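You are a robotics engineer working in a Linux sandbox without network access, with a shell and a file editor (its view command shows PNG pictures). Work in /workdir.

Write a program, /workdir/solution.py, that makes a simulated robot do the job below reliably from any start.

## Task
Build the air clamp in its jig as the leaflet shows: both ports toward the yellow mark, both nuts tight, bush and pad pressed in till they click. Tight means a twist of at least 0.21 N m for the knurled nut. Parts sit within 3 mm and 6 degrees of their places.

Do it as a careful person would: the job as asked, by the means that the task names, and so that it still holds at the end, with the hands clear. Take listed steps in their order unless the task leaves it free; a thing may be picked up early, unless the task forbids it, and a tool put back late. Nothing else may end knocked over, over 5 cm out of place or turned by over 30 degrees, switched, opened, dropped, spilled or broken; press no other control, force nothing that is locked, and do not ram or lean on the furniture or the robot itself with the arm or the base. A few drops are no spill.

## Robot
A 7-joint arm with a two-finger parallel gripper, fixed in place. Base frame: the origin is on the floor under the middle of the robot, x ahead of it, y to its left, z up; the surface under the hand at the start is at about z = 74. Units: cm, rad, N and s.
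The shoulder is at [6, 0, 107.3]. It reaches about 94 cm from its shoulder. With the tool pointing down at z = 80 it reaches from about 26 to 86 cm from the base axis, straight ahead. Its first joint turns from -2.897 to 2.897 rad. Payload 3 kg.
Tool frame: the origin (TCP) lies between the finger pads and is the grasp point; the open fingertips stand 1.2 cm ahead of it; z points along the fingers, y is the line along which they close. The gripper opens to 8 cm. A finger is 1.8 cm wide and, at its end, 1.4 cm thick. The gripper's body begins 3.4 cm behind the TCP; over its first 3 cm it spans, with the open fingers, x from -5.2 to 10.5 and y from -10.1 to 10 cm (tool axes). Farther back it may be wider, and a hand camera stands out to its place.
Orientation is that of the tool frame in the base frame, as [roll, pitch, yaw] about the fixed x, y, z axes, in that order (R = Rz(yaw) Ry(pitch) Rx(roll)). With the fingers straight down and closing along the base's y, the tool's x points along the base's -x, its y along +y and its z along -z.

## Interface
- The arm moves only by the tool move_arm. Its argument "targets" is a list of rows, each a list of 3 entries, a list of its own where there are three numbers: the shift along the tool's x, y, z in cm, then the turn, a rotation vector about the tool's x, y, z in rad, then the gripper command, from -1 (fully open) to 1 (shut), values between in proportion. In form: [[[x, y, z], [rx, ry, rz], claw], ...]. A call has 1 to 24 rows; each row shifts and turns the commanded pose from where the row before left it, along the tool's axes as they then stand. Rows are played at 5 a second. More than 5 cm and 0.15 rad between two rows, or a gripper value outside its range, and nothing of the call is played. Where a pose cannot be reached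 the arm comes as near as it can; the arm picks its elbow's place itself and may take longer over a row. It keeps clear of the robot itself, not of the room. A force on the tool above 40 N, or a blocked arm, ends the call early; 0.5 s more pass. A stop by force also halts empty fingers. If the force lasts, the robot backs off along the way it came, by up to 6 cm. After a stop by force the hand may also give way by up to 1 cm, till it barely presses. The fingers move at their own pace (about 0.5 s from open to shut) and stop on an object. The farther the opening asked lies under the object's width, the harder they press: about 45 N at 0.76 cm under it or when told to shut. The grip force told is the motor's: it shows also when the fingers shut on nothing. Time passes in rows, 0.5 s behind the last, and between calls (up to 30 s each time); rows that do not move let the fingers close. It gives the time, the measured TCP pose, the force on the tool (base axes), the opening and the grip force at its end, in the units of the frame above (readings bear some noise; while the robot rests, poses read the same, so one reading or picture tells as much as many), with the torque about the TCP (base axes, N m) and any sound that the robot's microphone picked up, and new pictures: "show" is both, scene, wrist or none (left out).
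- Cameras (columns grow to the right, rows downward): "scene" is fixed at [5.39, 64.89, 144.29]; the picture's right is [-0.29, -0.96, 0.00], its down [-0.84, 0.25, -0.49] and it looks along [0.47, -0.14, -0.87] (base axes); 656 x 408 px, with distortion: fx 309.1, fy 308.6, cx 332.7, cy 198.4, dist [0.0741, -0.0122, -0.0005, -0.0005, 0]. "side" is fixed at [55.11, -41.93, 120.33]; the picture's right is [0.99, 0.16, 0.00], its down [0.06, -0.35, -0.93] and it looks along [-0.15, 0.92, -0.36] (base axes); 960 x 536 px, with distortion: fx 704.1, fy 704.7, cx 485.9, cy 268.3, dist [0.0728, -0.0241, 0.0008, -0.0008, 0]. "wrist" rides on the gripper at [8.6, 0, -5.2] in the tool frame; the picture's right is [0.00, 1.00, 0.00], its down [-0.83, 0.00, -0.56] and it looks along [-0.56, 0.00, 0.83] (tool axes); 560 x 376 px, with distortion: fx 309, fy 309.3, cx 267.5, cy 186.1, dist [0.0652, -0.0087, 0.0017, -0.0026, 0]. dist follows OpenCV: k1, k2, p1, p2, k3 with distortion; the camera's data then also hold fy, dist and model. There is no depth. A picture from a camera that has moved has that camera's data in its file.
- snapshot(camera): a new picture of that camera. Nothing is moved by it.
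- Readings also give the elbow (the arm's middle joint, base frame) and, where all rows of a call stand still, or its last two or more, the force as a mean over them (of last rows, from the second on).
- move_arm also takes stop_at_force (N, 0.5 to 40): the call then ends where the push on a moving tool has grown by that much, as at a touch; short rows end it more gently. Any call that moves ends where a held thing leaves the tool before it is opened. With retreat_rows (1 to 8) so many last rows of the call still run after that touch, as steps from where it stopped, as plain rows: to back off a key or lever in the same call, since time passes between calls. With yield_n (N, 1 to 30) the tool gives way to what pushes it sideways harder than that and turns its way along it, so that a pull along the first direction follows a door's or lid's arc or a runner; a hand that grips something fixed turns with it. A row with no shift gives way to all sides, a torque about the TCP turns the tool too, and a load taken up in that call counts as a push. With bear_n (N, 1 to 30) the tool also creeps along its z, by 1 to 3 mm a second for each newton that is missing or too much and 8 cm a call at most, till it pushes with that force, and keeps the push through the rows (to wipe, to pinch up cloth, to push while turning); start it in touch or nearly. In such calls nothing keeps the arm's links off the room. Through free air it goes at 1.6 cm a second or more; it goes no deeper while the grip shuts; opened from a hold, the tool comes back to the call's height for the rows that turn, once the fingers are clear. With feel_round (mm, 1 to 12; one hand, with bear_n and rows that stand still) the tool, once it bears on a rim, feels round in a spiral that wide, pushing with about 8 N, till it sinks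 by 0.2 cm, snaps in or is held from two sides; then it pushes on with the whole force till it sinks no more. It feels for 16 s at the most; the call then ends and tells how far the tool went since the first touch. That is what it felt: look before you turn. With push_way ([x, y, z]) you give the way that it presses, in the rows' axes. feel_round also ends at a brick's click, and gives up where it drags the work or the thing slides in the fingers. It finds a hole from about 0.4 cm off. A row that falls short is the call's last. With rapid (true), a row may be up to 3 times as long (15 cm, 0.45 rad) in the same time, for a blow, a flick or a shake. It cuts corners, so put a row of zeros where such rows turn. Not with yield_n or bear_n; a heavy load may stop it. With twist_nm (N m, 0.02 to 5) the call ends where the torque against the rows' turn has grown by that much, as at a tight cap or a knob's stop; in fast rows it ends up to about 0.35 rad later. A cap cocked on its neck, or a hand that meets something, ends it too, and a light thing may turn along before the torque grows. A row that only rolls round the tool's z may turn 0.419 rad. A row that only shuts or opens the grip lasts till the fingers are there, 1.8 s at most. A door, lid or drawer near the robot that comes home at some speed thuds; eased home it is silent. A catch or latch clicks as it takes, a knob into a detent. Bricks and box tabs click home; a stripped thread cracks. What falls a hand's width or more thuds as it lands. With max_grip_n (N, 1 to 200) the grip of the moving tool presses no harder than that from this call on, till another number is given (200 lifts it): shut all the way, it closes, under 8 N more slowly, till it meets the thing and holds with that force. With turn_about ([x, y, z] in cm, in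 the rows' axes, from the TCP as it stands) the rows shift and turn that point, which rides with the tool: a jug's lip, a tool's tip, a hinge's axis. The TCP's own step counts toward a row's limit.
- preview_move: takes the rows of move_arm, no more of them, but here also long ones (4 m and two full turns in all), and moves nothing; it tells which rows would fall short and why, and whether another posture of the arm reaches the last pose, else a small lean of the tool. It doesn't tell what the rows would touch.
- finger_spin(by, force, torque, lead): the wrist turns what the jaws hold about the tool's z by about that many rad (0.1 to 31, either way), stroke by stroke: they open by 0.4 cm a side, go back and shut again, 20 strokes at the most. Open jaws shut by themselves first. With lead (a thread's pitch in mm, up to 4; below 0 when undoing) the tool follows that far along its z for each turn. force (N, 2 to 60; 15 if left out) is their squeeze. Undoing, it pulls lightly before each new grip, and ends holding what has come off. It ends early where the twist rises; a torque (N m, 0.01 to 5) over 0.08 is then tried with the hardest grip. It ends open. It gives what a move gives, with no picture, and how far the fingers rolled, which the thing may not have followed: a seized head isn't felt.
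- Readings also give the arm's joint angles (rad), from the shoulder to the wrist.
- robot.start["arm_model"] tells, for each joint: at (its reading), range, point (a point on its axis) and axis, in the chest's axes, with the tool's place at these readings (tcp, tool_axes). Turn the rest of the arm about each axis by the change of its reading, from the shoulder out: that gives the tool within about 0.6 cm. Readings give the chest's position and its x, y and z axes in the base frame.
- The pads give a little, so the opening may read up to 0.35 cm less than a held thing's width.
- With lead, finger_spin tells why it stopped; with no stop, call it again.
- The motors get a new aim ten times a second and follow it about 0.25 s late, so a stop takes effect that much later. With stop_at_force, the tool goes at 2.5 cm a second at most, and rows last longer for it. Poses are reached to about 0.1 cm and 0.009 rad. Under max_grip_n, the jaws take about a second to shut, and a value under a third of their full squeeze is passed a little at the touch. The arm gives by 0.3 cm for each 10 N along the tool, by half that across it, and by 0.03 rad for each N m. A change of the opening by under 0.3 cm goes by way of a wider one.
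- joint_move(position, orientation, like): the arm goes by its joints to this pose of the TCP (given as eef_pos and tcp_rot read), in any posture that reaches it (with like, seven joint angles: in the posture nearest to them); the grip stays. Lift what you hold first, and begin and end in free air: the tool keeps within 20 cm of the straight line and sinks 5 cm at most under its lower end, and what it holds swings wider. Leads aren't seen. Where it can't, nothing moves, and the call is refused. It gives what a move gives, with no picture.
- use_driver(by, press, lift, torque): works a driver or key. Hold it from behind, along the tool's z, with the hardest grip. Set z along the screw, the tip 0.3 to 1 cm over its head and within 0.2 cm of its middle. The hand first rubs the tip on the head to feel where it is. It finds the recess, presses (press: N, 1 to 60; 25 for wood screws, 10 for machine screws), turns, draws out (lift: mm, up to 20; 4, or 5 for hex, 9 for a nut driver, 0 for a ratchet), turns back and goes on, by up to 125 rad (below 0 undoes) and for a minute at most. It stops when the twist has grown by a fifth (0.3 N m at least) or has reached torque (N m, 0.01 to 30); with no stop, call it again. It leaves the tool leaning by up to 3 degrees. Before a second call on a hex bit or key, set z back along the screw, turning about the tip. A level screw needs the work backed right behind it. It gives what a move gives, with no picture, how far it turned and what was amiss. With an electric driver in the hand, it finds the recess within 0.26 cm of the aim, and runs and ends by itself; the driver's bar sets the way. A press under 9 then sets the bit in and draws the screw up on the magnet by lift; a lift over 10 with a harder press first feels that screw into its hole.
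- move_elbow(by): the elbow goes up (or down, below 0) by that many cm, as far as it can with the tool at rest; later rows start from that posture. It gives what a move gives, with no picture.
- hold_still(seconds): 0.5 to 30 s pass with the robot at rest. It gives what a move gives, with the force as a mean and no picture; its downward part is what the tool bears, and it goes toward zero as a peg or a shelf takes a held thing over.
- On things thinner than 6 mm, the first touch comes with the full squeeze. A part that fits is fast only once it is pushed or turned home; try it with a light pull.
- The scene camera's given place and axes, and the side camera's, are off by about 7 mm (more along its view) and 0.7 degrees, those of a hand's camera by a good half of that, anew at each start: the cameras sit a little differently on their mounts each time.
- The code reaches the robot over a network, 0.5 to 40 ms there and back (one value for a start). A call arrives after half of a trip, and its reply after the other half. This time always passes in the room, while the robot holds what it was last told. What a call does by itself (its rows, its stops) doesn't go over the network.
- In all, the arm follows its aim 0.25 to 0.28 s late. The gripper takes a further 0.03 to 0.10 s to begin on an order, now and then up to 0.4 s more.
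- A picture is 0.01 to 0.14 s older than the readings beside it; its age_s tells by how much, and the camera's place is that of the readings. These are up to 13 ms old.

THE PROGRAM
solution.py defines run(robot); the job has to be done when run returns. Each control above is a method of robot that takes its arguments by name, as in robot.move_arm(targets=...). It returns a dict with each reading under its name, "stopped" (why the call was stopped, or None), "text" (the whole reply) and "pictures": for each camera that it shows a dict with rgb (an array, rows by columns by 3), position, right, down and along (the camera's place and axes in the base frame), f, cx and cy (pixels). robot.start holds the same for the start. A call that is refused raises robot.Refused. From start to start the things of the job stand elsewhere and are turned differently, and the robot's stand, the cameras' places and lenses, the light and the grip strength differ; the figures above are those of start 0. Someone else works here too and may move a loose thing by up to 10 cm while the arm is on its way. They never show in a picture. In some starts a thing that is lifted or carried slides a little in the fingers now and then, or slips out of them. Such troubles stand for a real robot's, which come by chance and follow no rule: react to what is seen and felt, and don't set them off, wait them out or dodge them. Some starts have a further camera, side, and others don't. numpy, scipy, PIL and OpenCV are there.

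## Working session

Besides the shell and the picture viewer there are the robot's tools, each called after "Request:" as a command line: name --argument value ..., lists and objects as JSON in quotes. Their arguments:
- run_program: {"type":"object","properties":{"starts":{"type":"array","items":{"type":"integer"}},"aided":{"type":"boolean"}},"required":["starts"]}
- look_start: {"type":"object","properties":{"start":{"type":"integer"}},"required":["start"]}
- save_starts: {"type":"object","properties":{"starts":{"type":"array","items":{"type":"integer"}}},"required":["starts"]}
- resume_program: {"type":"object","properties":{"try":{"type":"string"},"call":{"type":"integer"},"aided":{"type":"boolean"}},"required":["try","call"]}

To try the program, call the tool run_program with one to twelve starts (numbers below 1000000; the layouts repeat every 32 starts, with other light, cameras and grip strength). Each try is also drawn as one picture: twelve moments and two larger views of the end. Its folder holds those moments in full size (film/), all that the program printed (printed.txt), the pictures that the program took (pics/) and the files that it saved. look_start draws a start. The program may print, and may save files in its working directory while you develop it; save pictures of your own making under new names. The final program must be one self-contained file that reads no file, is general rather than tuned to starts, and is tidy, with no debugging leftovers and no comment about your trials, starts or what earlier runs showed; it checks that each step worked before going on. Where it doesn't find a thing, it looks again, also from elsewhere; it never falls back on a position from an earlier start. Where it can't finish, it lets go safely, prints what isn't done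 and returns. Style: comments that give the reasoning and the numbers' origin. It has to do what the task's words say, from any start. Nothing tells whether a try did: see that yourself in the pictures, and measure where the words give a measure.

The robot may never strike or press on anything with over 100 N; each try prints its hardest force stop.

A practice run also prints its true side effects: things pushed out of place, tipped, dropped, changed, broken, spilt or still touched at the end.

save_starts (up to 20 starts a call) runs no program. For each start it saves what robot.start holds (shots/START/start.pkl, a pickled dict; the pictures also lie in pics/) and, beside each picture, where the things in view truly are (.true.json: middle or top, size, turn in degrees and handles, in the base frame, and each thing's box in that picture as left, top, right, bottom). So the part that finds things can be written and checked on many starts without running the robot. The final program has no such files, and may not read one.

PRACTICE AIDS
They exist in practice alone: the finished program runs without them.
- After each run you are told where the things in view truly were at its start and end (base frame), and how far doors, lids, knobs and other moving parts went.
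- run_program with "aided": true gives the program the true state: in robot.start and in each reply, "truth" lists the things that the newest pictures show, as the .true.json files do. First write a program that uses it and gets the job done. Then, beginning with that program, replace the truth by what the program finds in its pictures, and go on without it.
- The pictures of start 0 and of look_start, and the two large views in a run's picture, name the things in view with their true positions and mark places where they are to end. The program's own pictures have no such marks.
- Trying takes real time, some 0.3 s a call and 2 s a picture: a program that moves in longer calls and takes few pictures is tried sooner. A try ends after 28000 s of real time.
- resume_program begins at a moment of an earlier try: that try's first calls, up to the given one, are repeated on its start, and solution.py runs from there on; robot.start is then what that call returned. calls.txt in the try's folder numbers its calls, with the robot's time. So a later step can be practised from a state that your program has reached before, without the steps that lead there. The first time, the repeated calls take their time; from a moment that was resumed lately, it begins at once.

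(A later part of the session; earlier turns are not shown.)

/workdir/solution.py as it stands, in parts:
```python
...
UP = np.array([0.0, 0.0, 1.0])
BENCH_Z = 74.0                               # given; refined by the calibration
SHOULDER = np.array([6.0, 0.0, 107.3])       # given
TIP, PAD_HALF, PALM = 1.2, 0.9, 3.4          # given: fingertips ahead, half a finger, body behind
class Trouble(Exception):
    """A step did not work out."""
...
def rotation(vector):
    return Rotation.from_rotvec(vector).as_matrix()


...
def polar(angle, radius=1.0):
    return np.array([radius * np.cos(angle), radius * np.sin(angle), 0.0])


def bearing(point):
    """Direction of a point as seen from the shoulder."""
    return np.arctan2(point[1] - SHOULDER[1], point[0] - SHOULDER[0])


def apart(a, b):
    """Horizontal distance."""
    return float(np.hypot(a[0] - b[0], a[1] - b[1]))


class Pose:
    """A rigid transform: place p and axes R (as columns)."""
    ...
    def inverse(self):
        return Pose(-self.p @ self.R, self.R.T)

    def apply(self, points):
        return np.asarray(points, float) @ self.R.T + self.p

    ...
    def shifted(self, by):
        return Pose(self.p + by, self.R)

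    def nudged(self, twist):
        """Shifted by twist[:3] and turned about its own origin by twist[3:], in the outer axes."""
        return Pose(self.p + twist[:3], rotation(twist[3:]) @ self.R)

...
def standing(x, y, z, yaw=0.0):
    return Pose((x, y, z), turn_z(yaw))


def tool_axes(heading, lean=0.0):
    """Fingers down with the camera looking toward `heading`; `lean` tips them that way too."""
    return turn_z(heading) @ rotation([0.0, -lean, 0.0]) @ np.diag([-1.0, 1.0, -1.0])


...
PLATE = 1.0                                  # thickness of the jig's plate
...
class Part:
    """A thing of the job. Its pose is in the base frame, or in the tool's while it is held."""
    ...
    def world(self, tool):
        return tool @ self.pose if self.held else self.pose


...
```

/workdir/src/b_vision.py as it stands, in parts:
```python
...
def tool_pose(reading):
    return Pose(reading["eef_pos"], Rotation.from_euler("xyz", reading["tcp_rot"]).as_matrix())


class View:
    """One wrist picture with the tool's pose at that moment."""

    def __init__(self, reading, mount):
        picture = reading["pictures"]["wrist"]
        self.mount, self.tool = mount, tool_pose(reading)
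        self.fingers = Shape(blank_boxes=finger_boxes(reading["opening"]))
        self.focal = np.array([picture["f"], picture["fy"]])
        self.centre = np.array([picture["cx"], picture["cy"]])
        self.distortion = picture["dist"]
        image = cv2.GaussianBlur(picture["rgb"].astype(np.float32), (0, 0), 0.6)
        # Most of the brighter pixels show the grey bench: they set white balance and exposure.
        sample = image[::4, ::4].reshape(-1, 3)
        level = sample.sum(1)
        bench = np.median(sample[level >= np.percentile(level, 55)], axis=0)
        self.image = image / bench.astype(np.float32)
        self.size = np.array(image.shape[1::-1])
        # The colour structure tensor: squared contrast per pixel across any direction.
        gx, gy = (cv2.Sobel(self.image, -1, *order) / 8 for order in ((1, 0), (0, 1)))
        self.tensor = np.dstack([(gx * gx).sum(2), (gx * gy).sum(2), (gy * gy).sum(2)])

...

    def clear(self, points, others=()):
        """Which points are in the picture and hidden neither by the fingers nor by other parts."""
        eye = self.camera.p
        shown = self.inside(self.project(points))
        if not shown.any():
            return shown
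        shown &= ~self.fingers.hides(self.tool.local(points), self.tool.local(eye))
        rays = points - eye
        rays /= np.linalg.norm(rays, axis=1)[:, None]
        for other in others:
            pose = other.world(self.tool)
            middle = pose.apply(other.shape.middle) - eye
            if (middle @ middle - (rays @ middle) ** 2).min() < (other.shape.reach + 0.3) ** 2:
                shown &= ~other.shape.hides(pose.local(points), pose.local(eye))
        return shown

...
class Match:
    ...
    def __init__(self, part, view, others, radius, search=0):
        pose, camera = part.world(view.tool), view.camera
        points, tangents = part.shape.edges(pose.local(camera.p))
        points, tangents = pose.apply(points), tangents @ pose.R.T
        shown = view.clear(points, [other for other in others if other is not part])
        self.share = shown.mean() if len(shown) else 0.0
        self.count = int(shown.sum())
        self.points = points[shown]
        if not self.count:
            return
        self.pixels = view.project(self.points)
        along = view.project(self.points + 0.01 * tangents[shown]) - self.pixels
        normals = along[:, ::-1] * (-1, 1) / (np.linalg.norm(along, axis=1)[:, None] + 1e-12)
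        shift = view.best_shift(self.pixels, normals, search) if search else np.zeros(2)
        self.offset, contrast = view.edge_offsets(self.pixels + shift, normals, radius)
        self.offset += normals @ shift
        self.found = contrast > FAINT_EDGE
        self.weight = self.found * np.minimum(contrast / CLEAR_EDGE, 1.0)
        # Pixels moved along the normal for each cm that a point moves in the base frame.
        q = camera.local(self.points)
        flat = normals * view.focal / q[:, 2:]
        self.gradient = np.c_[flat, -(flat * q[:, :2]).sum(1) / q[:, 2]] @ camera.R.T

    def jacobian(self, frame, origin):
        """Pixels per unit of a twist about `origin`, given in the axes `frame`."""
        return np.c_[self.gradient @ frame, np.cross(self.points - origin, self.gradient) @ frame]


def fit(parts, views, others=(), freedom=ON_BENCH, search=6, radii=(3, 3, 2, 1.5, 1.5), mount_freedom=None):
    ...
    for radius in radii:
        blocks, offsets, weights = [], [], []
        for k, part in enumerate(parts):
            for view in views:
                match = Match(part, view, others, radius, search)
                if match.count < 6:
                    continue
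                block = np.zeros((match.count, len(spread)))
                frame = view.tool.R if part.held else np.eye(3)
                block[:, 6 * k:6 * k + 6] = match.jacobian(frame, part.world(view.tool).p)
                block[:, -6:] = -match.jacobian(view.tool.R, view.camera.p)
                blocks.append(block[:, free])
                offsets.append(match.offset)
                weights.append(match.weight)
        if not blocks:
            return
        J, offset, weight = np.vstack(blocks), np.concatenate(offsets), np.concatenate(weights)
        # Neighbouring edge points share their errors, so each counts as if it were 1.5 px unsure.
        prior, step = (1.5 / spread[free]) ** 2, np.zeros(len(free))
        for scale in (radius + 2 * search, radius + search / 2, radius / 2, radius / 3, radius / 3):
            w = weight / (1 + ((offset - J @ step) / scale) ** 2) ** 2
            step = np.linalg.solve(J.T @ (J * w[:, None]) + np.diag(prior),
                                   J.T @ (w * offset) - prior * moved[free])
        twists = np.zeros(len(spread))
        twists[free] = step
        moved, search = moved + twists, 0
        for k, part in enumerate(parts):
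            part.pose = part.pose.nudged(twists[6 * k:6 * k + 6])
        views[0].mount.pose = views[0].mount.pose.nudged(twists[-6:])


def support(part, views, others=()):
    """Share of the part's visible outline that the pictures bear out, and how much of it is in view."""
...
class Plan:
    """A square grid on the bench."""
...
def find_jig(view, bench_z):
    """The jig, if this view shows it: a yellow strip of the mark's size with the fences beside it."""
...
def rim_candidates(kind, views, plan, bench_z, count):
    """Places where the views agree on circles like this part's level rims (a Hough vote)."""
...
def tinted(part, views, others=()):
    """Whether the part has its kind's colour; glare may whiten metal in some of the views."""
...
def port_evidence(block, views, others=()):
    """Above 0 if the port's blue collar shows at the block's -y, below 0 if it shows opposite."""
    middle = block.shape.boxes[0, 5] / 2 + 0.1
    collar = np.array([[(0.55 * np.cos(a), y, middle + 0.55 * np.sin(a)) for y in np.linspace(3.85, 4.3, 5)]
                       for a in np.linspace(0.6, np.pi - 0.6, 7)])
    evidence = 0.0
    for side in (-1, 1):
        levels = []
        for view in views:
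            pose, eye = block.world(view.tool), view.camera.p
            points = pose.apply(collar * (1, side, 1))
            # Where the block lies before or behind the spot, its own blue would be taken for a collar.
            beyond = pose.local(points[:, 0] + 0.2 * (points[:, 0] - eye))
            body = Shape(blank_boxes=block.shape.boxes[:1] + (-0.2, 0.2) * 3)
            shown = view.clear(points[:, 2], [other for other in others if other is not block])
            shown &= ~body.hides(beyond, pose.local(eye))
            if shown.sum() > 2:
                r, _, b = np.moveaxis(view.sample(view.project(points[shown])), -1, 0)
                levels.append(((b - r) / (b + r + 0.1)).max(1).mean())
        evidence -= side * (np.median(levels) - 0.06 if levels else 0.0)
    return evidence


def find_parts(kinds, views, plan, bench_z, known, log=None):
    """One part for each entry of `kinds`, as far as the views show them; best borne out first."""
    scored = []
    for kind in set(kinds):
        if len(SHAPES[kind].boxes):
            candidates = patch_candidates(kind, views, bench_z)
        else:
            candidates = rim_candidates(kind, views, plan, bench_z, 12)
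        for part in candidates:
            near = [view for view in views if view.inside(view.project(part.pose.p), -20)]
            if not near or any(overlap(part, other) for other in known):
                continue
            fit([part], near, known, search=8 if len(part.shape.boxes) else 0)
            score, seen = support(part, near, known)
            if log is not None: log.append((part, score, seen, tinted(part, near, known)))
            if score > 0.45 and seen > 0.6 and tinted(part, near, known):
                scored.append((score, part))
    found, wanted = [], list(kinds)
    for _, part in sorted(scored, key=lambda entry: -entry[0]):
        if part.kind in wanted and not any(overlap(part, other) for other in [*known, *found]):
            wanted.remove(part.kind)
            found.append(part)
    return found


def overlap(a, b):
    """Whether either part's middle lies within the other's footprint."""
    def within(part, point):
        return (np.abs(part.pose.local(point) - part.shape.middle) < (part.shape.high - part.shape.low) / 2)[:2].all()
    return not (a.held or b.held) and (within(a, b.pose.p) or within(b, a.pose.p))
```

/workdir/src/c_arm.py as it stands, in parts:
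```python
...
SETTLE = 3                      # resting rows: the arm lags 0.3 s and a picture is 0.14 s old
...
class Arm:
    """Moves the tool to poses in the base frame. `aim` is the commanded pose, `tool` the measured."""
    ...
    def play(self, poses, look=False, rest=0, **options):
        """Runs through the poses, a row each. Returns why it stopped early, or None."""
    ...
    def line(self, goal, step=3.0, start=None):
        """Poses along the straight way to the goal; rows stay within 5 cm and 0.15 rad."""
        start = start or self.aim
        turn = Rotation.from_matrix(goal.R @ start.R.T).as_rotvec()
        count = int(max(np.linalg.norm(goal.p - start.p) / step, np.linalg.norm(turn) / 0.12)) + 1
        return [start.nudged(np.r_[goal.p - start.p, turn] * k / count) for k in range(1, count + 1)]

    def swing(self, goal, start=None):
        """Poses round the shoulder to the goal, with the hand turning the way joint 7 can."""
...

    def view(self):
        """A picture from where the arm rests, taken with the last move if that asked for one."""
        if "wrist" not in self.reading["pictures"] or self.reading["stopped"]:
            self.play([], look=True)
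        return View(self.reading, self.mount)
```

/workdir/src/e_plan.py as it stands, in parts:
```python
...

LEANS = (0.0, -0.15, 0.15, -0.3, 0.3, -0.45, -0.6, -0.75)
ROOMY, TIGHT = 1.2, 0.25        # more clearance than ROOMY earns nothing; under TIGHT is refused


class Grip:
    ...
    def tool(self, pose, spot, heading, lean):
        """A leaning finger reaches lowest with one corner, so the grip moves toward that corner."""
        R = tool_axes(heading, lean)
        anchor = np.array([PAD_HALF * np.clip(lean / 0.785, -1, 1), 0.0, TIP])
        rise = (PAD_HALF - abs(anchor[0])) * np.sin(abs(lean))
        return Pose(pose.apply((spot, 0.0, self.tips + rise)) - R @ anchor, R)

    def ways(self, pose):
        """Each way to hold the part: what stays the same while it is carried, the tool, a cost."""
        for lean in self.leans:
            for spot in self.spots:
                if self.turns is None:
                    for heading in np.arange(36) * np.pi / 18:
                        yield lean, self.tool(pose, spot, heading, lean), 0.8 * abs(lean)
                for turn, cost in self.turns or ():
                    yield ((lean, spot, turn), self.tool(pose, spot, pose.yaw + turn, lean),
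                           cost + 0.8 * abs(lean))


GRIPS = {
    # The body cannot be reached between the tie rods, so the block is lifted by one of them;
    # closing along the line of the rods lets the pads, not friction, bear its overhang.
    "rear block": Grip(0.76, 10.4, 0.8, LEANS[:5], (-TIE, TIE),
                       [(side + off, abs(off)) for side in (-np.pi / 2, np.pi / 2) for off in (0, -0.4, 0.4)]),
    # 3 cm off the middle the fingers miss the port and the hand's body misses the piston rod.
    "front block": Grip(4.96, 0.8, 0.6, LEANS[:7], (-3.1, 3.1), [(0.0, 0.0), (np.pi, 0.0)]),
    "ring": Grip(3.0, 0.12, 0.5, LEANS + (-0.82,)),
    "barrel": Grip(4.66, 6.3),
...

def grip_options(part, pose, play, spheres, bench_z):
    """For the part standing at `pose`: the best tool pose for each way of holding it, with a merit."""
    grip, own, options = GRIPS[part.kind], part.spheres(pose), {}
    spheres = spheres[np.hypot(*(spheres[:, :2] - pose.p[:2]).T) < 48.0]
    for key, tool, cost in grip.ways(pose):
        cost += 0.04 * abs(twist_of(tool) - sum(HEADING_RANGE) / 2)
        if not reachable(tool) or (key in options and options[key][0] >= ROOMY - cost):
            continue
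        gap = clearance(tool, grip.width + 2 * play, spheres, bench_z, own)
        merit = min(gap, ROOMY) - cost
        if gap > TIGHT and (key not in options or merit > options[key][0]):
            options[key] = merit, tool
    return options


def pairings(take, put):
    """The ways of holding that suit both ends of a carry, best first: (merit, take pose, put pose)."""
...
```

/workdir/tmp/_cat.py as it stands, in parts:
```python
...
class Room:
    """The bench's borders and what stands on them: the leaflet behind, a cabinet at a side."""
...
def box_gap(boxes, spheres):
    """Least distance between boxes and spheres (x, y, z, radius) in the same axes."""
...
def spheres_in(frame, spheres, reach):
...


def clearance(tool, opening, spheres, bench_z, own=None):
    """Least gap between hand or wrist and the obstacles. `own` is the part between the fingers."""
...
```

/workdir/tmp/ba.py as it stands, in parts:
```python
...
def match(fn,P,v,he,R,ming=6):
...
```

View /workdir/tmp/o.png

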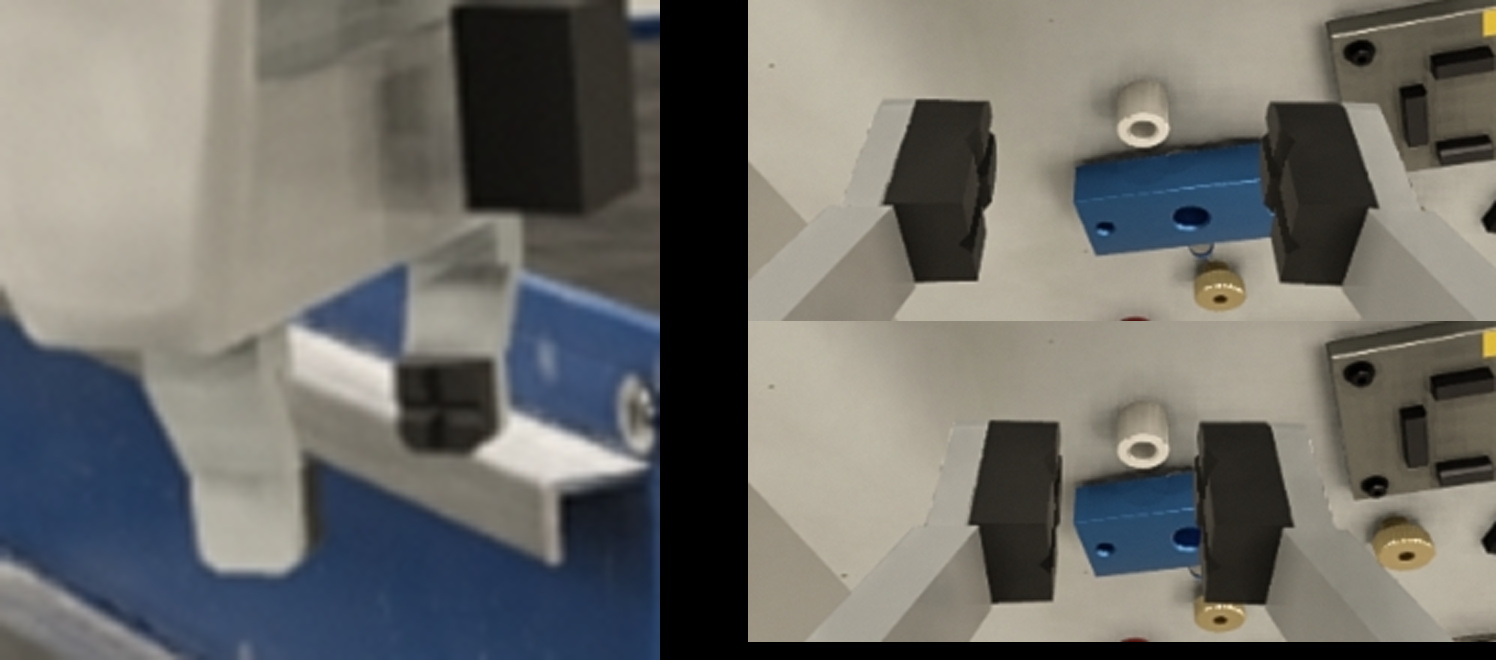

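```bash
cd /workdir && python3 - <<'E'
p='/workdir/src/e_plan.py'; s=open(p).read()
s=s.replace('''        rise = (PAD_HALF - abs(anchor[0])) * np.sin(abs(lean))
''','''        rise = (PAD_HALF - abs(anchor[0])) * np.sin(abs(lean)) - 0.12 * np.sin(2 * abs(lean))   # it is cut off
''')
s=s.replace("for heading in np.arange(36) * np.pi / 18:","for heading in pose.yaw + np.arange(36) * np.pi / 18:")
s=s.replace("LEANS = (0.0, -0.15, 0.15, -0.3, 0.3, -0.45, -0.6, -0.75)","LEANS = (0.0, -0.15, 0.15, -0.3, 0.3, -0.45, -0.6)")
s=s.replace("LEANS + (-0.82,)","LEANS + (-0.85,)").replace("LEANS[:7]","LEANS")
s=s.replace('''ROOMY, TIGHT = 1.2, 0.25        # more clearance than ROOMY earns nothing; under TIGHT is refused
''','''TIGHT = 0.25                    # least clearance that is accepted
''')
s=s.replace('''options[key][0] >= ROOMY - cost):''','''options[key][0] >= worth(np.inf) - cost):''')
s=s.replace("merit = min(gap, ROOMY) - cost","merit = worth(gap) - cost")
s=s.replace('''def grip_options''','''def worth(gap):
    """Half a cm of clearance covers the errors; more is welcome but counts for little."""
    return np.interp(gap, (0.0, 0.5, 2.0), (0.0, 0.6, 0.85))


def grip_options''')
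s=s.replace("cost += 0.04 *","cost += 0.03 *")
open(p,'w').write(s)

p='/workdir/src/b_vision.py'; s=open(p).read()
s=s.replace('''    def __init__(self, reading, mount):
        picture = reading["pictures"]["wrist"]
        self.mount, self.tool = mount, tool_pose(reading)
''','''    def __init__(self, reading, mount, held=None):
        picture = reading["pictures"]["wrist"]
        self.mount, self.tool = mount, tool_pose(reading)
        self.carried = [Part(held.kind, held.world(self.tool))] if held else []
''')
s=s.replace('''        shown = view.clear(points, [other for other in others if other is not part])
        self.share''','''        shown = view.clear(points, view.screens(part, others))
        self.share''')
s=s.replace('''        shown = view.clear(points, [other for other in others if other is not part])
        if shown.any():''','''        shown = view.clear(points, view.screens(part, others))
        if shown.any():''')
s=s.replace("view.clear(points[:, 2], [other for other in others if other is not block])","view.clear(points[:, 2], view.screens(block, others))")
s=s.replace('''    def clear(self, points, others=()):''','''    def screens(self, part, others):
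        """What may hide the part: the others, and whatever else the hand held at the time."""
        return [other for other in others if other is not part and not other.held] + self.carried * (not part.held)

    def clear(self, points, others=()):''')
s=s.replace('''                frame = view.tool.R if part.held else np.eye(3)
                block[:, 6 * k:6 * k + 6] = match.jacobian(frame, part.world(view.tool).p)
''','''                frame = view.tool if part.held else Pose(part.pose.p)      # a held part pivots in the grip
                block[:, 6 * k:6 * k + 6] = match.jacobian(frame.R, frame.p)
''')
s=s.replace('''            part.pose = part.pose.nudged(twists[6 * k:6 * k + 6])
''','''            twist = twists[6 * k:6 * k + 6]
            part.pose = Pose().nudged(twist) @ part.pose if part.held else part.pose.nudged(twist)
''')
s=s.replace('''            if not near or any(overlap(part, other) for other in known):
                continue
''','''            if any(overlap(part, other) for other in known) or not tinted(part, near, known):
                continue
''')
s=s.replace('''            if log is not None: log.append((part, score, seen, tinted(part, near, known)))
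            if score > 0.45 and seen > 0.6 and tinted(part, near, known):
                scored.append((score, part))
''','''            if score > least and seen > 0.6 and tinted(part, near, known):
                scored.append((score, part))
''')
s=s.replace("def find_parts(kinds, views, plan, bench_z, known, log=None):","def find_parts(kinds, views, plan, bench_z, known, least=0.55):")
s=s.replace("rim_candidates(kind, views, plan, bench_z, 12)","rim_candidates(kind, views, plan, bench_z, 8)")
s=s.replace('''            found.append(part)
    return found
''','''            found.append(part)
            if part.kind.endswith("block") and port_evidence(part, views, [*known, *found]) < 0:
                part.pose = part.pose @ standing(0, 0, 0, np.pi)
    return found
''')
open(p,'w').write(s)

p='/workdir/src/c_arm.py'; s=open(p).read()
a=s.index('    def view(self):')
s=s[:a]+'''    def view(self, held=None):
        """A picture from where the arm rests, taken with the last move if that asked for one."""
        if "wrist" not in self.reading["pictures"] or self.reading["stopped"]:
            self.play([], look=True)
        return View(self.reading, self.mount, held)

    def set_opening(self, opening):
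        """Takes effect with the next rows."""
        self.claw = float(np.clip(1.0 - opening / 4.0, -1.0, 1.0))

    def feel(self, goal, force, speed=2.5, **options):
        """Goes straight to the goal at `speed` cm/s; True if a touch of `force` ended that early."""
        return bool(self.play(self.line(goal, speed / 5), stop_at_force=force, **options))

    def trim(self, goal, look=False):
        """Friction leaves the arm up to 1 mm off its aim, so the aim is set off by what is missing."""
        miss = np.r_[goal.p - self.tool.p, Rotation.from_matrix(goal.R @ self.tool.R.T).as_rotvec()]
        self.play(self.line(self.aim.nudged(miss), 1.0), look=look, rest=SETTLE)

    def can_reach(self, poses):
        """Asks the robot whether it can go through these poses from where it is."""
        rows, last = [], self.aim
        for pose in poses:
            step = last.inverse() @ pose
            rows.append([step.p.tolist(), Rotation.from_matrix(step.R).as_rotvec().tolist(), self.claw])
            last = pose
        return self.robot.preview_move(targets=rows)
'''
open(p,'w').write(s)
E
cat > src/f_job.py <<'E'


# ----------------------------------------------------------------------------------------- job

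KINDS = ["rear block", "front block", "barrel", "piston", "ring", "ring", "spacer", "bush", "nut", "nut",
         "pad", "holder"]
CLEAR_Z = 30.0                  # over the bench: the fingers then pass over leaflet and cabinet
IN_HAND = (0.25, 0.05, 0.25, 0.02, 0.04, 0.02)


class Job:
    def __init__(self, robot):
        self.robot, self.arm = robot, Arm(robot)
        self.bench_z, self.room, self.jig, self.held = BENCH_Z, None, None, None
        self.parts = []

    # ---- looking

    def look(self):
        return self.arm.view(self.held)

    def look_from(self, tool):
        self.arm.play(self.arm.swing(tool), look=True)
        return self.look()

    def over(self, direction, radius, height):
        """Tipped back by 0.3 rad, the camera looks nearly straight down."""
        place = SHOULDER * (1, 1, 0) + polar(direction, radius) + UP * (self.bench_z + height)
        return Pose(place, tool_axes(direction, -0.3))

    def aimed_at(self, point, twist, lean, distance):
        R = tool_axes(bearing(point) + twist, lean)
        camera = Pose(R=R) @ self.arm.mount.pose
        return Pose(point - distance * camera.R[:, 2] - camera.p, R)

    def survey(self):
        arm = self.arm
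        arm.play(arm.line(Pose([*arm.tool.p[:2], self.bench_z + 36], arm.tool.R)))
        start = bearing(arm.tool.p)
        for turn in (0.0, 0.5, -0.5, 1.0, -1.0, 1.5, -1.5):
            self.jig = find_jig(self.look_from(self.over(start + turn, 52, 36)), self.bench_z)
            if self.jig:
                break
        else:
            raise Trouble("the jig was not found")
        middle = self.jig.pose.p
        views = [self.look_from(self.over(bearing(middle) + turn, radius, 33)) for turn, radius in
                 ((-0.5, 46), (0, 44), (0.5, 46), (0.45, 66), (0.15, 66), (-0.15, 66), (-0.45, 66))]
        close = [self.look_from(self.aimed_at(middle + UP, *how)) for how in
                 ((-1.3, 0.0, 29), (0, -0.35, 26), (1.5, -0.1, 28), (3.0, -0.5, 26), (2.6, 0.05, 30))]
        fit([self.jig], close, freedom=(1, 1, 0.1, 0, 0, 0.2), search=16, radii=(4, 3, 3, 2, 1.5),
            mount_freedom=(0.4,) * 3 + (0.012,) * 3)
        views += close
        self.parts, plan = [self.jig], Plan(middle, 50.0, 0.15)
        for attempt in range(3):
            self.parts += find_parts(self.missing(), views, plan, self.bench_z, self.parts)
            fit(self.parts, views, self.parts, freedom=(1, 1, 0.05, 0, 0, 0.2), search=0, radii=(2, 2, 1.5, 1.5),
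                mount_freedom=(0.2,) * 3 + (0.006,) * 3)
            self.parts = [part for part in self.parts if part is self.jig or support(part, views, self.parts)[0] > 0.62]
            if not self.missing():
                break
        else:
            raise Trouble("not found: " + ", ".join(self.missing()))
        self.bench_z = float(np.median([part.pose.p[2] for part in self.parts]))
        for part in self.parts:
            part.pose.p[2] = self.bench_z
        self.jig.fitted = True
        self.room = Room(views, self.jig)
        holder = self.one("holder")
        self.parts += [Part("washer", holder.pose @ standing(x, 0, 1.8)) for x in (-2.2, 2.2)]

    def missing(self):
        kinds = list(KINDS)
        for part in self.parts:
            if part.kind in kinds:
                kinds.remove(part.kind)
        return kinds

    def one(self, kind):
        return next(part for part in self.parts if part.kind == kind)

    # ---- moving

    def obstacles(self, without=None):
        return np.vstack([self.room.spheres] + [part.spheres() for part in self.parts
                                                if part is not without and not part.held])

    def travel(self, goal):
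        """Up, round and down to the goal, no higher than hand and load need to pass everything."""
        arm, spheres = self.arm, self.obstacles()

        def free(tool):
            gap = clearance(tool, 8.0, spheres, self.bench_z)
            if self.held:
                shape = self.held.shape
                body = np.c_[shape.low, shape.high].reshape(1, 6)
                gap = min(gap, box_gap(body, spheres_in(tool @ self.held.pose, spheres, 20.0)))
            return gap > 1.8

        z = max(arm.aim.p[2], goal.p[2])
        while True:
            start, end = (Pose([*pose.p[:2], z], pose.R) for pose in (arm.aim, goal))
            across = arm.swing(end, start)
            if z >= self.bench_z + CLEAR_Z or all(map(free, across)):
                break
            z += 2.0
        path = arm.line(start, 2.5) + [start] + across + [end] + arm.line(goal, 2.5, end)
        stopped = arm.play(path, look=True)
        if stopped:
            raise Trouble("stopped on the way: " + stopped)

    # ---- taking

    def plan(self, parts, seat):
        """The part and the tool poses for taking it and for putting it at `seat`."""
        choices = []
        for part in parts:
            spheres = self.obstacles(part)
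            take = grip_options(part, part.pose, GRIPS[part.kind].play, spheres, self.bench_z)
            put = grip_options(part, seat, 0.25, spheres, self.bench_z)
            choices += [(*pair, part) for pair in pairings(take, put)[:1]]
        if not choices:
            raise Trouble("no way to carry the " + parts[0].kind)
        _, take, put, part = max(choices, key=lambda choice: choice[0])
        return part, take, put

    def pick(self, part, tool):
        arm, grip = self.arm, GRIPS[part.kind]
        offset = part.pose.inverse() @ tool
        arm.set_opening(grip.width + 2 * grip.play)
        self.travel(tool.shifted(UP * 7.0))
        views = [self.look()]
        fit([part], views, self.parts, search=10)
        if support(part, views, self.parts)[0] < 0.4:
            raise Trouble("the " + part.kind + " is not where it was")
        if arm.feel(part.pose @ offset, 8.0, look=True):
            raise Trouble("touched something")
        views.append(self.look())
        fit([part], views, self.parts, search=0)
        if np.linalg.norm((part.pose @ offset).p - arm.tool.p) > 0.08:
            arm.trim(part.pose @ offset)
        arm.claw = 1.0
        arm.play([], rest=3)
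        if not -0.45 < arm.opening - grip.width < 0.2:
            raise Trouble("missed the " + part.kind)
        part.pose, part.held, self.held = arm.tool.inverse() @ part.pose, True, part
        arm.play(arm.line(arm.aim.shifted(UP * 3.0), 1.0), look=True)
        self.measure_held(self.look())

    def measure_held(self, view):
        fit([self.held], [view], self.parts, IN_HAND, search=12)
        view.carried = [Part(self.held.kind, self.held.world(view.tool))]
        return support(self.held, [view], self.parts)[0]

    def tool_for(self, pose, planned):
        """The tool pose near the planned one that brings the held part to this pose."""
        part = self.held
        if GRIPS[part.kind].turns is None:           # a round part may be turned any way
            axis = (planned @ part.pose).R[:, 2]
            pose = Pose(pose.p, rotation(np.cross(axis, UP)) @ (planned @ part.pose).R)
        return pose @ part.pose.inverse()

    # ---- fitting

    def line_up(self, seat, put, entry, mates):
        """Holds the part 4 mm over `entry`, upright on the axis of `seat()`."""
        arm, views = self.arm, []
        for gap in (3.0, 0.4, 0.4, 0.4):
            def goal():
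                return self.tool_for(Pose([*seat().p[:2], entry + gap], seat().R), put)
            if not views:
                self.travel(goal())
            elif len(views) == 1:
                if arm.feel(goal(), 6.0, look=True):
                    raise Trouble("touched something")
            else:
                arm.trim(goal(), look=True)
            views.append(self.look())
            self.measure_held(views[-1])
            for mate in mates:
                fit([mate], views, self.parts, (0.1, 0.1, 0, 0, 0, 0.01), search=0, radii=(3, 2, 1.5))
            if len(views) > 1 and apart(self.held.world(arm.tool).p, seat().p) < 0.03:
                break

    def height(self):
        return self.held.world(self.arm.tool).p[2]

    def lower(self, z, force=6.0, speed=1.2):
        """Lowers the held part by feel until its underside is at z; True if it touched before."""
        return self.arm.feel(self.arm.aim.shifted(UP * (z - self.height())), force, speed, rest=2)

    def let_go(self, seat, play=0.3, rise=5.0):
        arm, part = self.arm, self.held
        arm.set_opening(GRIPS[part.kind].width + 2 * play)
        arm.play([], rest=2)
        part.pose, part.held, part.fitted, self.held = seat, False, True, None
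        arm.feel(arm.aim.shifted(UP * rise), 10.0, look=True)
        view = self.look()
        fit([part], [view], self.parts, (0.1, 0.1, 0.05, 0, 0, 0.02), search=0, radii=(3, 2, 1.5))
        return support(part, [view], self.parts)

    def install(self, kind, seat, entry, mates, stop=None):
        loose = [part for part in self.parts if part.kind == kind and not part.fitted]
        end = seat() if stop is None else Pose([*seat().p[:2], stop], seat().R)
        part, take, put = self.plan(loose, end)
        self.pick(part, take)
        self.line_up(seat, put, entry, mates)
        self.lower(end.p[2] - (0.3 if stop is None else 0.0))
        return part

    def build(self):
        jig = self.jig

        def top(part):
            return part.pose.p[2] + part.shape.high[2]

        def on(part, z, x=0.0):
            return lambda: standing(*part.pose.apply((x, 0, z)), jig.pose.yaw)

        seat = on(jig, PLATE)
        rear = self.install("rear block", seat, top(jig), [])
        self.let_go(seat())
        seat = on(rear, 2.5)
        ring = self.install("ring", seat, rear.pose.p[2] + 3.2, [rear])
        self.let_go(seat(), 0.2)
        seat = on(rear, 2.0)
        barrel = self.install("barrel", seat, top(ring), [rear])
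        self.let_go(seat())
        seat = on(barrel, 1.3)
        piston = self.install("piston", seat, top(barrel), [barrel])
        self.let_go(seat())
        for kind, z in (("spacer", 1.55), ("ring", 3.55)):
            seat = on(piston, z)
            self.install(kind, seat, top(piston), [piston], top(piston) - PALM - TIP - GRIPS[kind].tips + 0.6)
            self.let_go(seat())
        seat = on(rear, 9.4)
        front = self.install("front block", seat, top(piston), [rear])
        self.let_go(seat())


def run(robot):
    job = Job(robot)
    try:
        job.survey()
        job.build()
    except Trouble as trouble:
        print("Not done:", trouble)
E
cat > src/z_dev.py <<'E'


# ---- development logging (not part of the final program)
import pickle as _pk, traceback as _tb, time as _time
np.set_printoptions(precision=2, suppress=True, linewidth=250)
_LOG = []; _VIEWS = []; _N = [0]; _JOB = []
def _log(*a):
    _LOG.append(' '.join(str(x) for x in a))
def _pp(pose):
    J = _JOB[0].jig
    q = (standing(*J.pose.p[:2], 0, J.pose.yaw).inverse() @ pose) if J else pose
    return '(%.2f %.2f %.2f | yaw %.1f tilt %.1f %.1f)' % (*q.p, np.degrees(q.yaw), *np.degrees(q.R[:2, 2]))
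class _Robot:
    def __init__(self, robot):
        self._r = robot; self.start = robot.start; self.Refused = robot.Refused
    def __getattr__(self, name):
        f = getattr(self._r, name)
        def call(**k):
            r = f(**k); _N[0] += 1
            o = {a: b for a, b in k.items() if a not in ('targets',)}
            if 'eef_pos' in r:
                t = tool_pose(r); snd = [l for l in r['text'].split('\n') if any(w in l.lower() for w in ('sound', 'click', 'thud', 'hear', 'felt', 'roll'))]
                _log('   #%d t%.0f %s %d %s -> %s F%s M%s op %.2f %s %s' % (_N[0], r['t'], name, len(k.get('targets', ())), o or '', _pp(t)[1:].split('|')[0], np.array(r['ft_force']).round(0), np.array(r['moment']), r['opening'], r['stopped'] or '', snd or ''))
                if name != 'move_arm' or 'feel_round' in k: _log('      ', r['text'].replace('\n', ' | ')[:700])
            else:
                _log('   #%d %s' % (_N[0], name), r['text'][:300])
            return r
        return call
def _wrap(name):
    f = getattr(Job, name)
    def w(self, *a, **k):
        _log('>', name, *[x.kind if isinstance(x, Part) else ('%.2f' % x if isinstance(x, float) else x) for x in a if isinstance(x, (Part, str, float))])
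        r = f(self, *a, **k)
        h = self.held
        _log('<', name, ('held ' + _pp(h.world(self.arm.tool))) if h else '', np.round(r, 2) if isinstance(r, (float, bool)) or (isinstance(r, tuple) and isinstance(r[0], float)) else '')
        return r
    setattr(Job, name, w)
for _n in DEV_WRAP if 'DEV_WRAP' in globals() else [n for n in vars(Job) if not n.startswith('_') and callable(getattr(Job, n)) and n not in ('look', 'look_from', 'over', 'aimed_at', 'missing', 'one', 'obstacles', 'tool_for', 'height', 'measure_held', 'travel', 'loose', 'top', 'on')]:
    _wrap(_n)
_fit = fit
def fit(parts, views, others=(), *a, **k):
    before = [p.pose for p in parts]
    _fit(parts, views, others, *a, **k)
    if _JOB and _JOB[0].room is not None and len(parts) == 1 and any(parts[0] is p for p in _JOB[0].parts) or (parts and parts[0].kind.endswith('tip')):
        p = parts[0]; sc = support(p, views[-1:], others)
        _log('      fit v%d/%d %s %s d%s sup %.2f/%.2f' % (views[-1].n, len(views), p.kind, _pp(p.world(views[-1].tool)), p.pose.p - before[0].p, *sc), ('hand %s' % p.pose.p) if p.held else '')
        _VIEWS[views[-1].n]['fits'].append((p.kind, p.held, p.pose.p, p.pose.R))
_look = Job.look
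def _lk(self):
    v = _look(self); v.n = len(_VIEWS)
    r = {k: x for k, x in self.arm.reading.items() if k != 'truth'}
    _VIEWS.append(dict(reading=r, call=_N[0], fits=[], parts=[(p.kind, p.held, p.pose.p, p.pose.R) for p in self.parts]))
    return v
Job.look = _lk
_init = Job.__init__
def _in(self, robot):
    _JOB[:] = [self]; _init(self, robot)
Job.__init__ = _in
_run = run
def run(robot):
    t0 = _time.process_time()
    try:
        _run(_Robot(robot))
    except Exception:
        _log(_tb.format_exc()); print(_tb.format_exc()[-400:])
    j = _JOB[0]
    _log('cpu %.0f calls %d views %d' % (_time.process_time() - t0, _N[0], len(_VIEWS)))
    open('log.txt', 'w').write('\n'.join(_LOG) + '\n')
    _pk.dump(dict(views=_VIEWS, mount=(j.arm.mount.pose.p, j.arm.mount.pose.R), jig=(j.jig.pose.p, j.jig.pose.yaw) if j.jig else None), open('log.pkl', 'wb'))
E
cat > mk.sh <<'E'
#!/bin/sh
cd /workdir && cat src/a_*.py src/b_*.py src/c_*.py src/d_*.py src/e_*.py src/f_*.py $(ls src/g_*.py 2>/dev/null) > tmp/final.py && cat tmp/final.py src/z_dev.py > solution.py && python3 -c "import solution" && python3 -m pyflakes tmp/final.py 2>/dev/null; true
E
chmod +x mk.sh; mv src/dev_survey.py tmp/; ./mk.sh; df -h /workdir | tail -1; du -sh runs
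```

```text
/dev/vda        252G  1.9G   80G   3% /
306M	runs
```

Request:
run_program --starts '[32,35]'

```text
start 32: the program ran to its end; ended at 81 s after 25 calls; force stops 0; side effects: clamp rear is still touched; picture: runs/008_start32/film.png
truly, at the start (base frame, cm): rear end block middle [32.3, 65.2, 80.6], turned 78.0 degrees; buffer ring middle [38.7, 57.0, 74.4], turned 3.0 degrees; cylinder barrel middle [41.4, 29.5, 78.0], turned -158.0 degrees; piston rod middle [21.5, 51.7, 80.3], turned 136.0 degrees; stroke spacer middle [60.7, 27.0, 75.0], turned -82.0 degrees; buffer ring middle [47.9, 55.6, 74.4], turned 137.0 degrees; front end block middle [65.3, 32.6, 75.3], turned 131.0 degrees; flat washer middle [56.0, 53.6, 76.0], turned -69.0 degrees; flat washer middle [57.6, 49.5, 76.0], turned -69.0 degrees; rod bush middle [31.0, 51.1, 75.1], turned 93.0 degrees; pressure pad middle [80.5, 37.9, 75.0], turned 173.0 degrees; knurled nut middle [61.2, 43.3, 74.9], turned 20.0 degrees; knurled nut middle [71.7, 38.6, 74.9], turned 58.0 degrees
truly, at the end (base frame, cm): rear end block middle [49.3, 41.5, 81.7], turned -45.0 degrees; buffer ring middle [38.7, 57.0, 74.4], turned 3.0 degrees; cylinder barrel middle [41.4, 29.5, 78.0], turned -158.0 degrees; piston rod middle [21.5, 51.7, 80.3], turned 136.0 degrees; stroke spacer middle [60.7, 27.0, 75.0], turned -82.0 degrees; buffer ring middle [47.9, 55.6, 74.4], turned 137.0 degrees; front end block middle [65.3, 32.6, 75.3], turned 131.0 degrees; flat washer middle [56.0, 53.6, 76.0], turned -69.0 degrees; flat washer middle [57.6, 49.5, 76.0], turned -69.0 degrees; rod bush middle [31.0, 51.1, 75.1], turned 93.0 degrees; pressure pad middle [80.5, 37.9, 75.0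], turned 173.0 degrees; knurled nut middle [61.2, 43.3, 74.9], turned 20.0 degrees; knurled nut middle [71.7, 38.6, 74.9], turned 58.0 degrees; washer holder middle [56.8, 51.5, 75.2], turned -69.0 degrees; leaflet middle [71.8, 64.5, 87.3], turned -44.0 degrees
 return _wrapit(obj, method, *args, **kwds)
    result = getattr(arr, method)(*args, **kwds)
numpy._core._exceptions._UFuncOutputCastingError: Cannot cast ufunc 'multiply' output from dtype('float64') to dtype('bool') with casting rule 'same_kind'

start 35: the program ran to its end; ended at 86 s after 27 calls; force stops 0; side effects: clamp rear is still touched; picture: runs/008_start35/film.png
truly, at the start (base frame, cm): rear end block middle [35.8, 67.1, 80.6], turned 110.0 degrees; buffer ring middle [21.2, 49.7, 74.4], turned 77.0 degrees; cylinder barrel middle [50.9, 58.9, 78.0], turned -6.0 degrees; piston rod middle [22.8, 63.0, 80.3], turned 112.0 degrees; stroke spacer middle [55.0, 26.5, 75.0], turned -91.0 degrees; buffer ring middle [34.2, 40.2, 74.4], turned 66.0 degrees; front end block middle [59.7, 9.8, 75.3], turned 49.0 degrees; flat washer middle [62.9, 47.8, 76.0], turned -64.0 degrees; flat washer middle [64.8, 43.9, 76.0], turned -64.0 degrees; rod bush middle [21.3, 40.3, 75.1], turned 148.0 degrees; pressure pad middle [35.5, 47.9, 75.0], turned -172.0 degrees; knurled nut middle [42.1, 19.7, 74.9], turned -173.0 degrees; knurled nut middle [44.7, 29.7, 74.9], turned 61.0 degrees
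truly, at the end (base frame, cm): rear end block middle [49.3, 41.5, 81.6], turned -45.0 degrees; buffer ring middle [21.2, 49.7, 74.4], turned 77.0 degrees; cylinder barrel middle [50.9, 58.9, 78.0], turned -6.0 degrees; piston rod middle [22.8, 63.0, 80.3], turned 112.0 degrees; stroke spacer middle [55.0, 26.5, 75.0], turned -91.0 degrees; buffer ring middle [34.2, 40.2, 74.4], turned 66.0 degrees; front end block middle [59.7, 9.8, 75.3], turned 49.0 degrees; flat washer middle [62.9, 47.8, 76.0], turned -64.0 degrees; flat washer middle [64.8, 43.9, 76.0], turned -64.0 degrees; rod bush middle [21.3, 40.3, 75.1], turned 148.0 degrees; pressure pad middle [35.5, 47.9, 75.0], turned -172.0 degrees; knurled nut middle [42.1, 19.7, 74.9], turned -173.0 degrees; knurled nut middle [44.7, 29.7, 74.9], turned 61.0 degrees; washer holder middle [63.8, 45.8, 75.2], turned -64.0 degrees; leaflet middle [73.5, 62.3, 87.3], turned -49.0 degrees
 return _wrapit(obj, method, *args, **kwds)
    result = getattr(arr, method)(*args, **kwds)
numpy._core._exceptions._UFuncOutputCastingError: Cannot cast ufunc 'multiply' output from dtype('float64') to dtype('bool') with casting rule 'same_kind'
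```

```bash
cd /workdir && sed -i "s/np.round(r, 2) if isinstance(r, (float, bool)) or/np.round(r, 2) if isinstance(r, float) or/; s/isinstance(r\[0\], float)) else '')/isinstance(r[0], float)) else (r if isinstance(r, bool) else ''))/" src/z_dev.py && ./mk.sh && sed -n '/> plan/,/Traceback/p' runs/008_start32/log.txt | cut -c1-220; echo; sed -n '/> line_up/,/Traceback/p' runs/008_start35/log.txt | cut -c1-220
```

```text
> plan
< plan  
> pick rear block
   #15 t58 move_arm 18 {'show': 'wrist'} -> -27.15 -0.21 92.70  F[-0. -0. -0.] M[0.   0.03 0.  ] op 2.34  
      fit v13/1 rear block (-29.49 3.46 73.99 | yaw 123.1 tilt 0.0 0.0) d[-0.01 -0.02  0.  ] sup 0.80/1.00 
   #16 t62 move_arm 18 {'stop_at_force': 8.0, 'show': 'wrist'} -> -27.14 -0.32 85.64  F[ 0.  0. -1.] M[-0.01 -0.04  0.01] op 2.34  
      fit v14/2 rear block (-29.48 3.46 73.99 | yaw 123.1 tilt 0.0 0.0) d[ 0.   -0.01  0.  ] sup 0.71/0.86 
   #17 t63 move_arm 4  -> -27.14 -0.17 85.55  F[ 1. -1.  0.] M[0.03 0.01 0.  ] op 2.34  
   #18 t64 move_arm 3  -> -27.14 -0.15 85.55  F[0. 1. 0.] M[-0.05  0.01  0.  ] op 0.77  
   #19 t66 move_arm 7 {'show': 'wrist'} -> -27.21 -0.15 88.57  F[ 0. -1. -4.] M[-0.19  0.08  0.02] op 0.77  
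      fit v15/1 rear block (-29.63 3.47 76.93 | yaw 123.1 tilt 0.3 0.2) d[-0.02 -0.04  0.09] sup 0.75/0.82 hand [-0.03 -4.37 11.64]
< pick held (-29.63 3.47 76.93 | yaw 123.1 tilt 0.3 0.2) 
> line_up 75.69
   #20 t72 move_arm 24  -> -4.31 0.04 90.29  F[-1. -1. -5.] M[0.11 0.13 0.04] op 0.77  
   #21 t73 move_arm 3 {'show': 'wrist'} -> -4.31 0.04 90.29  F[-0.  0. -4.] M[0.12 0.1  0.01] op 0.77  
      fit v16/1 rear block (0.01 0.00 78.62 | yaw 0.6 tilt 0.1 -0.3) d[0.03 0.02 0.02] sup 0.72/0.83 hand [ 0.   -4.34 11.66]
   #22 t75 move_arm 9 {'stop_at_force': 6.0, 'show': 'wrist'} -> -4.44 0.14 87.72  F[-1.  1. -4.] M[ 0.15  0.1  -0.02] op 0.77  
      fit v17/1 rear block (-0.10 0.00 76.03 | yaw -0.0 tilt 0.0 -0.1) d[-0.02  0.    0.03] sup 0.68/0.83 hand [-0.02 -4.34 11.69]
   #23 t77 move_arm 4 {'show': 'wrist'} -> -4.30 0.15 87.69  F[-1.  0. -4.] M[ 0.14  0.14 -0.02] op 0.77  
      fit v18/1 rear block (0.03 0.02 76.00 | yaw 0.1 tilt 0.0 -0.1) d[-0.  0. -0.] sup 0.68/0.83 hand [-0.02 -4.34 11.69]
   #24 t78 move_arm 4 {'show': 'wrist'} -> -4.30 0.16 87.87  F[-0.  0. -5.] M[0.11 0.12 0.01] op 0.77  
      fit v19/1 rear block (0.05 -0.04 76.18 | yaw -0.0 tilt -0.0 0.1) d[-0. -0.  0.] sup 0.67/0.83 hand [-0.02 -4.34 11.69]
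< line_up held (0.05 -0.04 76.18 | yaw -0.0 tilt -0.0 0.1) 
> lower 74.69
   #25 t80 move_arm 9 {'stop_at_force': 6.0} -> -4.38 0.21 86.58  F[-1. -2.  1.] M[ 0.12  0.07 -0.05] op 0.77  
Traceback (most recent call last):

> line_up 75.71
   #22 t76 move_arm 24  -> -8.22 1.53 96.34  F[-1. -0. -3.] M[0.04 0.18 0.  ] op 0.78  
   #23 t79 move_arm 13 {'show': 'wrist'} -> -4.49 0.00 90.38  F[-0.  1. -6.] M[0.12 0.11 0.02] op 0.78  
      fit v18/1 rear block (-0.17 0.18 78.65 | yaw 1.1 tilt 0.2 -0.9) d[-0.09  0.04  0.07] sup 0.72/0.82 hand [-0.1  -4.3  11.73]
   #24 t81 move_arm 9 {'stop_at_force': 6.0, 'show': 'wrist'} -> -4.50 0.10 87.87  F[ 0.  0. -5.] M[ 0.11  0.1  -0.01] op 0.78  
      fit v19/1 rear block (-0.17 0.00 76.18 | yaw 0.2 tilt 0.2 0.0) d[ 0.02  0.01 -0.03] sup 0.69/0.82 hand [-0.08 -4.29 11.71]
   #25 t83 move_arm 4 {'show': 'wrist'} -> -4.41 0.08 87.83  F[ 1.  0. -4.] M[ 0.16  0.1  -0.01] op 0.78  
      fit v20/1 rear block (-0.00 -0.06 76.18 | yaw -0.2 tilt -0.1 0.0) d[-0.01  0.01 -0.01] sup 0.70/0.82 hand [-0.08 -4.28 11.7 ]
   #26 t84 move_arm 4 {'show': 'wrist'} -> -4.31 0.14 87.76  F[-0. -0. -4.] M[ 0.08  0.11 -0.02] op 0.78  
      fit v21/1 rear block (0.02 0.03 76.08 | yaw 0.3 tilt 0.2 0.1) d[ 0.01 -0.    0.  ] sup 0.70/0.82 hand [-0.08 -4.28 11.7 ]
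< line_up held (0.02 0.03 76.08 | yaw 0.3 tilt 0.2 0.1) 
> lower 74.71
   #27 t86 move_arm 8 {'stop_at_force': 6.0} -> -4.36 0.12 86.68  F[-0. -0. -2.] M[ 0.1   0.11 -0.03] op 0.78 stopped in row 7: the force on the tool changed by as much as was asked; the commanded pose now lies on the ro
Traceback (most recent call last):
```

Request:
run_program --starts '[32,35]'

```text
start 32: the program ran to its end; ended at 128 s after 41 calls; force stops 0; side effects: clamp rear is still touched; clamp buffer does not stay where it was left; clamp rear does not stay where it was left; picture: runs/009_start32/film.png
truly, at the start (base frame, cm): rear end block middle [32.3, 65.2, 80.6], turned 78.0 degrees; buffer ring middle [38.7, 57.0, 74.4], turned 3.0 degrees; cylinder barrel middle [41.4, 29.5, 78.0], turned -158.0 degrees; piston rod middle [21.5, 51.7, 80.3], turned 136.0 degrees; stroke spacer middle [60.7, 27.0, 75.0], turned -82.0 degrees; buffer ring middle [47.9, 55.6, 74.4], turned 137.0 degrees; front end block middle [65.3, 32.6, 75.3], turned 131.0 degrees; flat washer middle [56.0, 53.6, 76.0], turned -69.0 degrees; flat washer middle [57.6, 49.5, 76.0], turned -69.0 degrees; rod bush middle [31.0, 51.1, 75.1], turned 93.0 degrees; pressure pad middle [80.5, 37.9, 75.0], turned 173.0 degrees; knurled nut middle [61.2, 43.3, 74.9], turned 20.0 degrees; knurled nut middle [71.7, 38.6, 74.9], turned 58.0 degrees
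truly, at the end (base frame, cm): rear end block middle [41.4, 31.6, 86.6], turned -180.0 degrees; buffer ring middle [41.4, 33.5, 83.4], turned -154.0 degrees; cylinder barrel middle [39.1, 28.1, 78.0], turned -129.0 degrees; piston rod middle [21.5, 51.7, 80.3], turned 136.0 degrees; stroke spacer middle [60.7, 27.0, 75.0], turned -82.0 degrees; buffer ring middle [47.9, 55.6, 74.4], turned 137.0 degrees; front end block middle [65.3, 32.6, 75.3], turned 131.0 degrees; flat washer middle [56.0, 53.6, 76.0], turned -69.0 degrees; flat washer middle [57.6, 49.5, 76.0], turned -69.0 degrees; rod bush middle [31.0, 51.1, 75.1], turned 93.0 degrees; pressure pad middle [80.5, 37.9, 75.0], turned 173.0 degrees; knurled nut middle [61.2, 43.3, 74.9], turned 20.0 degrees; knurled nut middle [71.7, 38.6, 74.9], turned 58.0 degrees; washer holder middle [56.8, 51.5, 75.2], turned -69.0 degrees
Not done: the barrel is not where it was

start 35: the program ran to its end; ended at 132 s after 43 calls; force stops 0; side effects: clamp rear is still touched; clamp buffer does not stay where it was left; picture: runs/009_start35/film.png
truly, at the start (base frame, cm): rear end block middle [35.8, 67.1, 80.6], turned 110.0 degrees; buffer ring middle [21.2, 49.7, 74.4], turned 77.0 degrees; cylinder barrel middle [50.9, 58.9, 78.0], turned -6.0 degrees; piston rod middle [22.8, 63.0, 80.3], turned 112.0 degrees; stroke spacer middle [55.0, 26.5, 75.0], turned -91.0 degrees; buffer ring middle [34.2, 40.2, 74.4], turned 66.0 degrees; front end block middle [59.7, 9.8, 75.3], turned 49.0 degrees; flat washer middle [62.9, 47.8, 76.0], turned -64.0 degrees; flat washer middle [64.8, 43.9, 76.0], turned -64.0 degrees; rod bush middle [21.3, 40.3, 75.1], turned 148.0 degrees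; pressure pad middle [35.5, 47.9, 75.0], turned -172.0 degrees; knurled nut middle [42.1, 19.7, 74.9], turned -173.0 degrees; knurled nut middle [44.7, 29.7, 74.9], turned 61.0 degrees
truly, at the end (base frame, cm): rear end block middle [50.4, 60.7, 86.4], turned -166.0 degrees; buffer ring middle [21.2, 49.7, 74.4], turned 77.0 degrees; cylinder barrel middle [52.4, 69.0, 78.0], turned -14.0 degrees; piston rod middle [22.8, 63.0, 80.3], turned 112.0 degrees; stroke spacer middle [55.0, 26.5, 75.0], turned -91.0 degrees; buffer ring middle [49.9, 62.3, 83.0], turned -30.0 degrees; front end block middle [59.7, 9.8, 75.3], turned 49.0 degrees; flat washer middle [62.9, 47.8, 76.0], turned -64.0 degrees; flat washer middle [64.8, 43.9, 76.0], turned -64.0 degrees; rod bush middle [21.3, 40.3, 75.1], turned 148.0 degrees; pressure pad middle [35.5, 47.9, 75.0], turned -172.0 degrees; knurled nut middle [42.1, 19.7, 74.9], turned -173.0 degrees; knurled nut middle [44.7, 29.7, 74.9], turned 61.0 degrees; washer holder middle [63.8, 45.8, 75.2], turned -64.0 degrees; leaflet middle [73.8, 62.5, 87.3], turned -49.0 degrees
Not done: the barrel is not where it was
```

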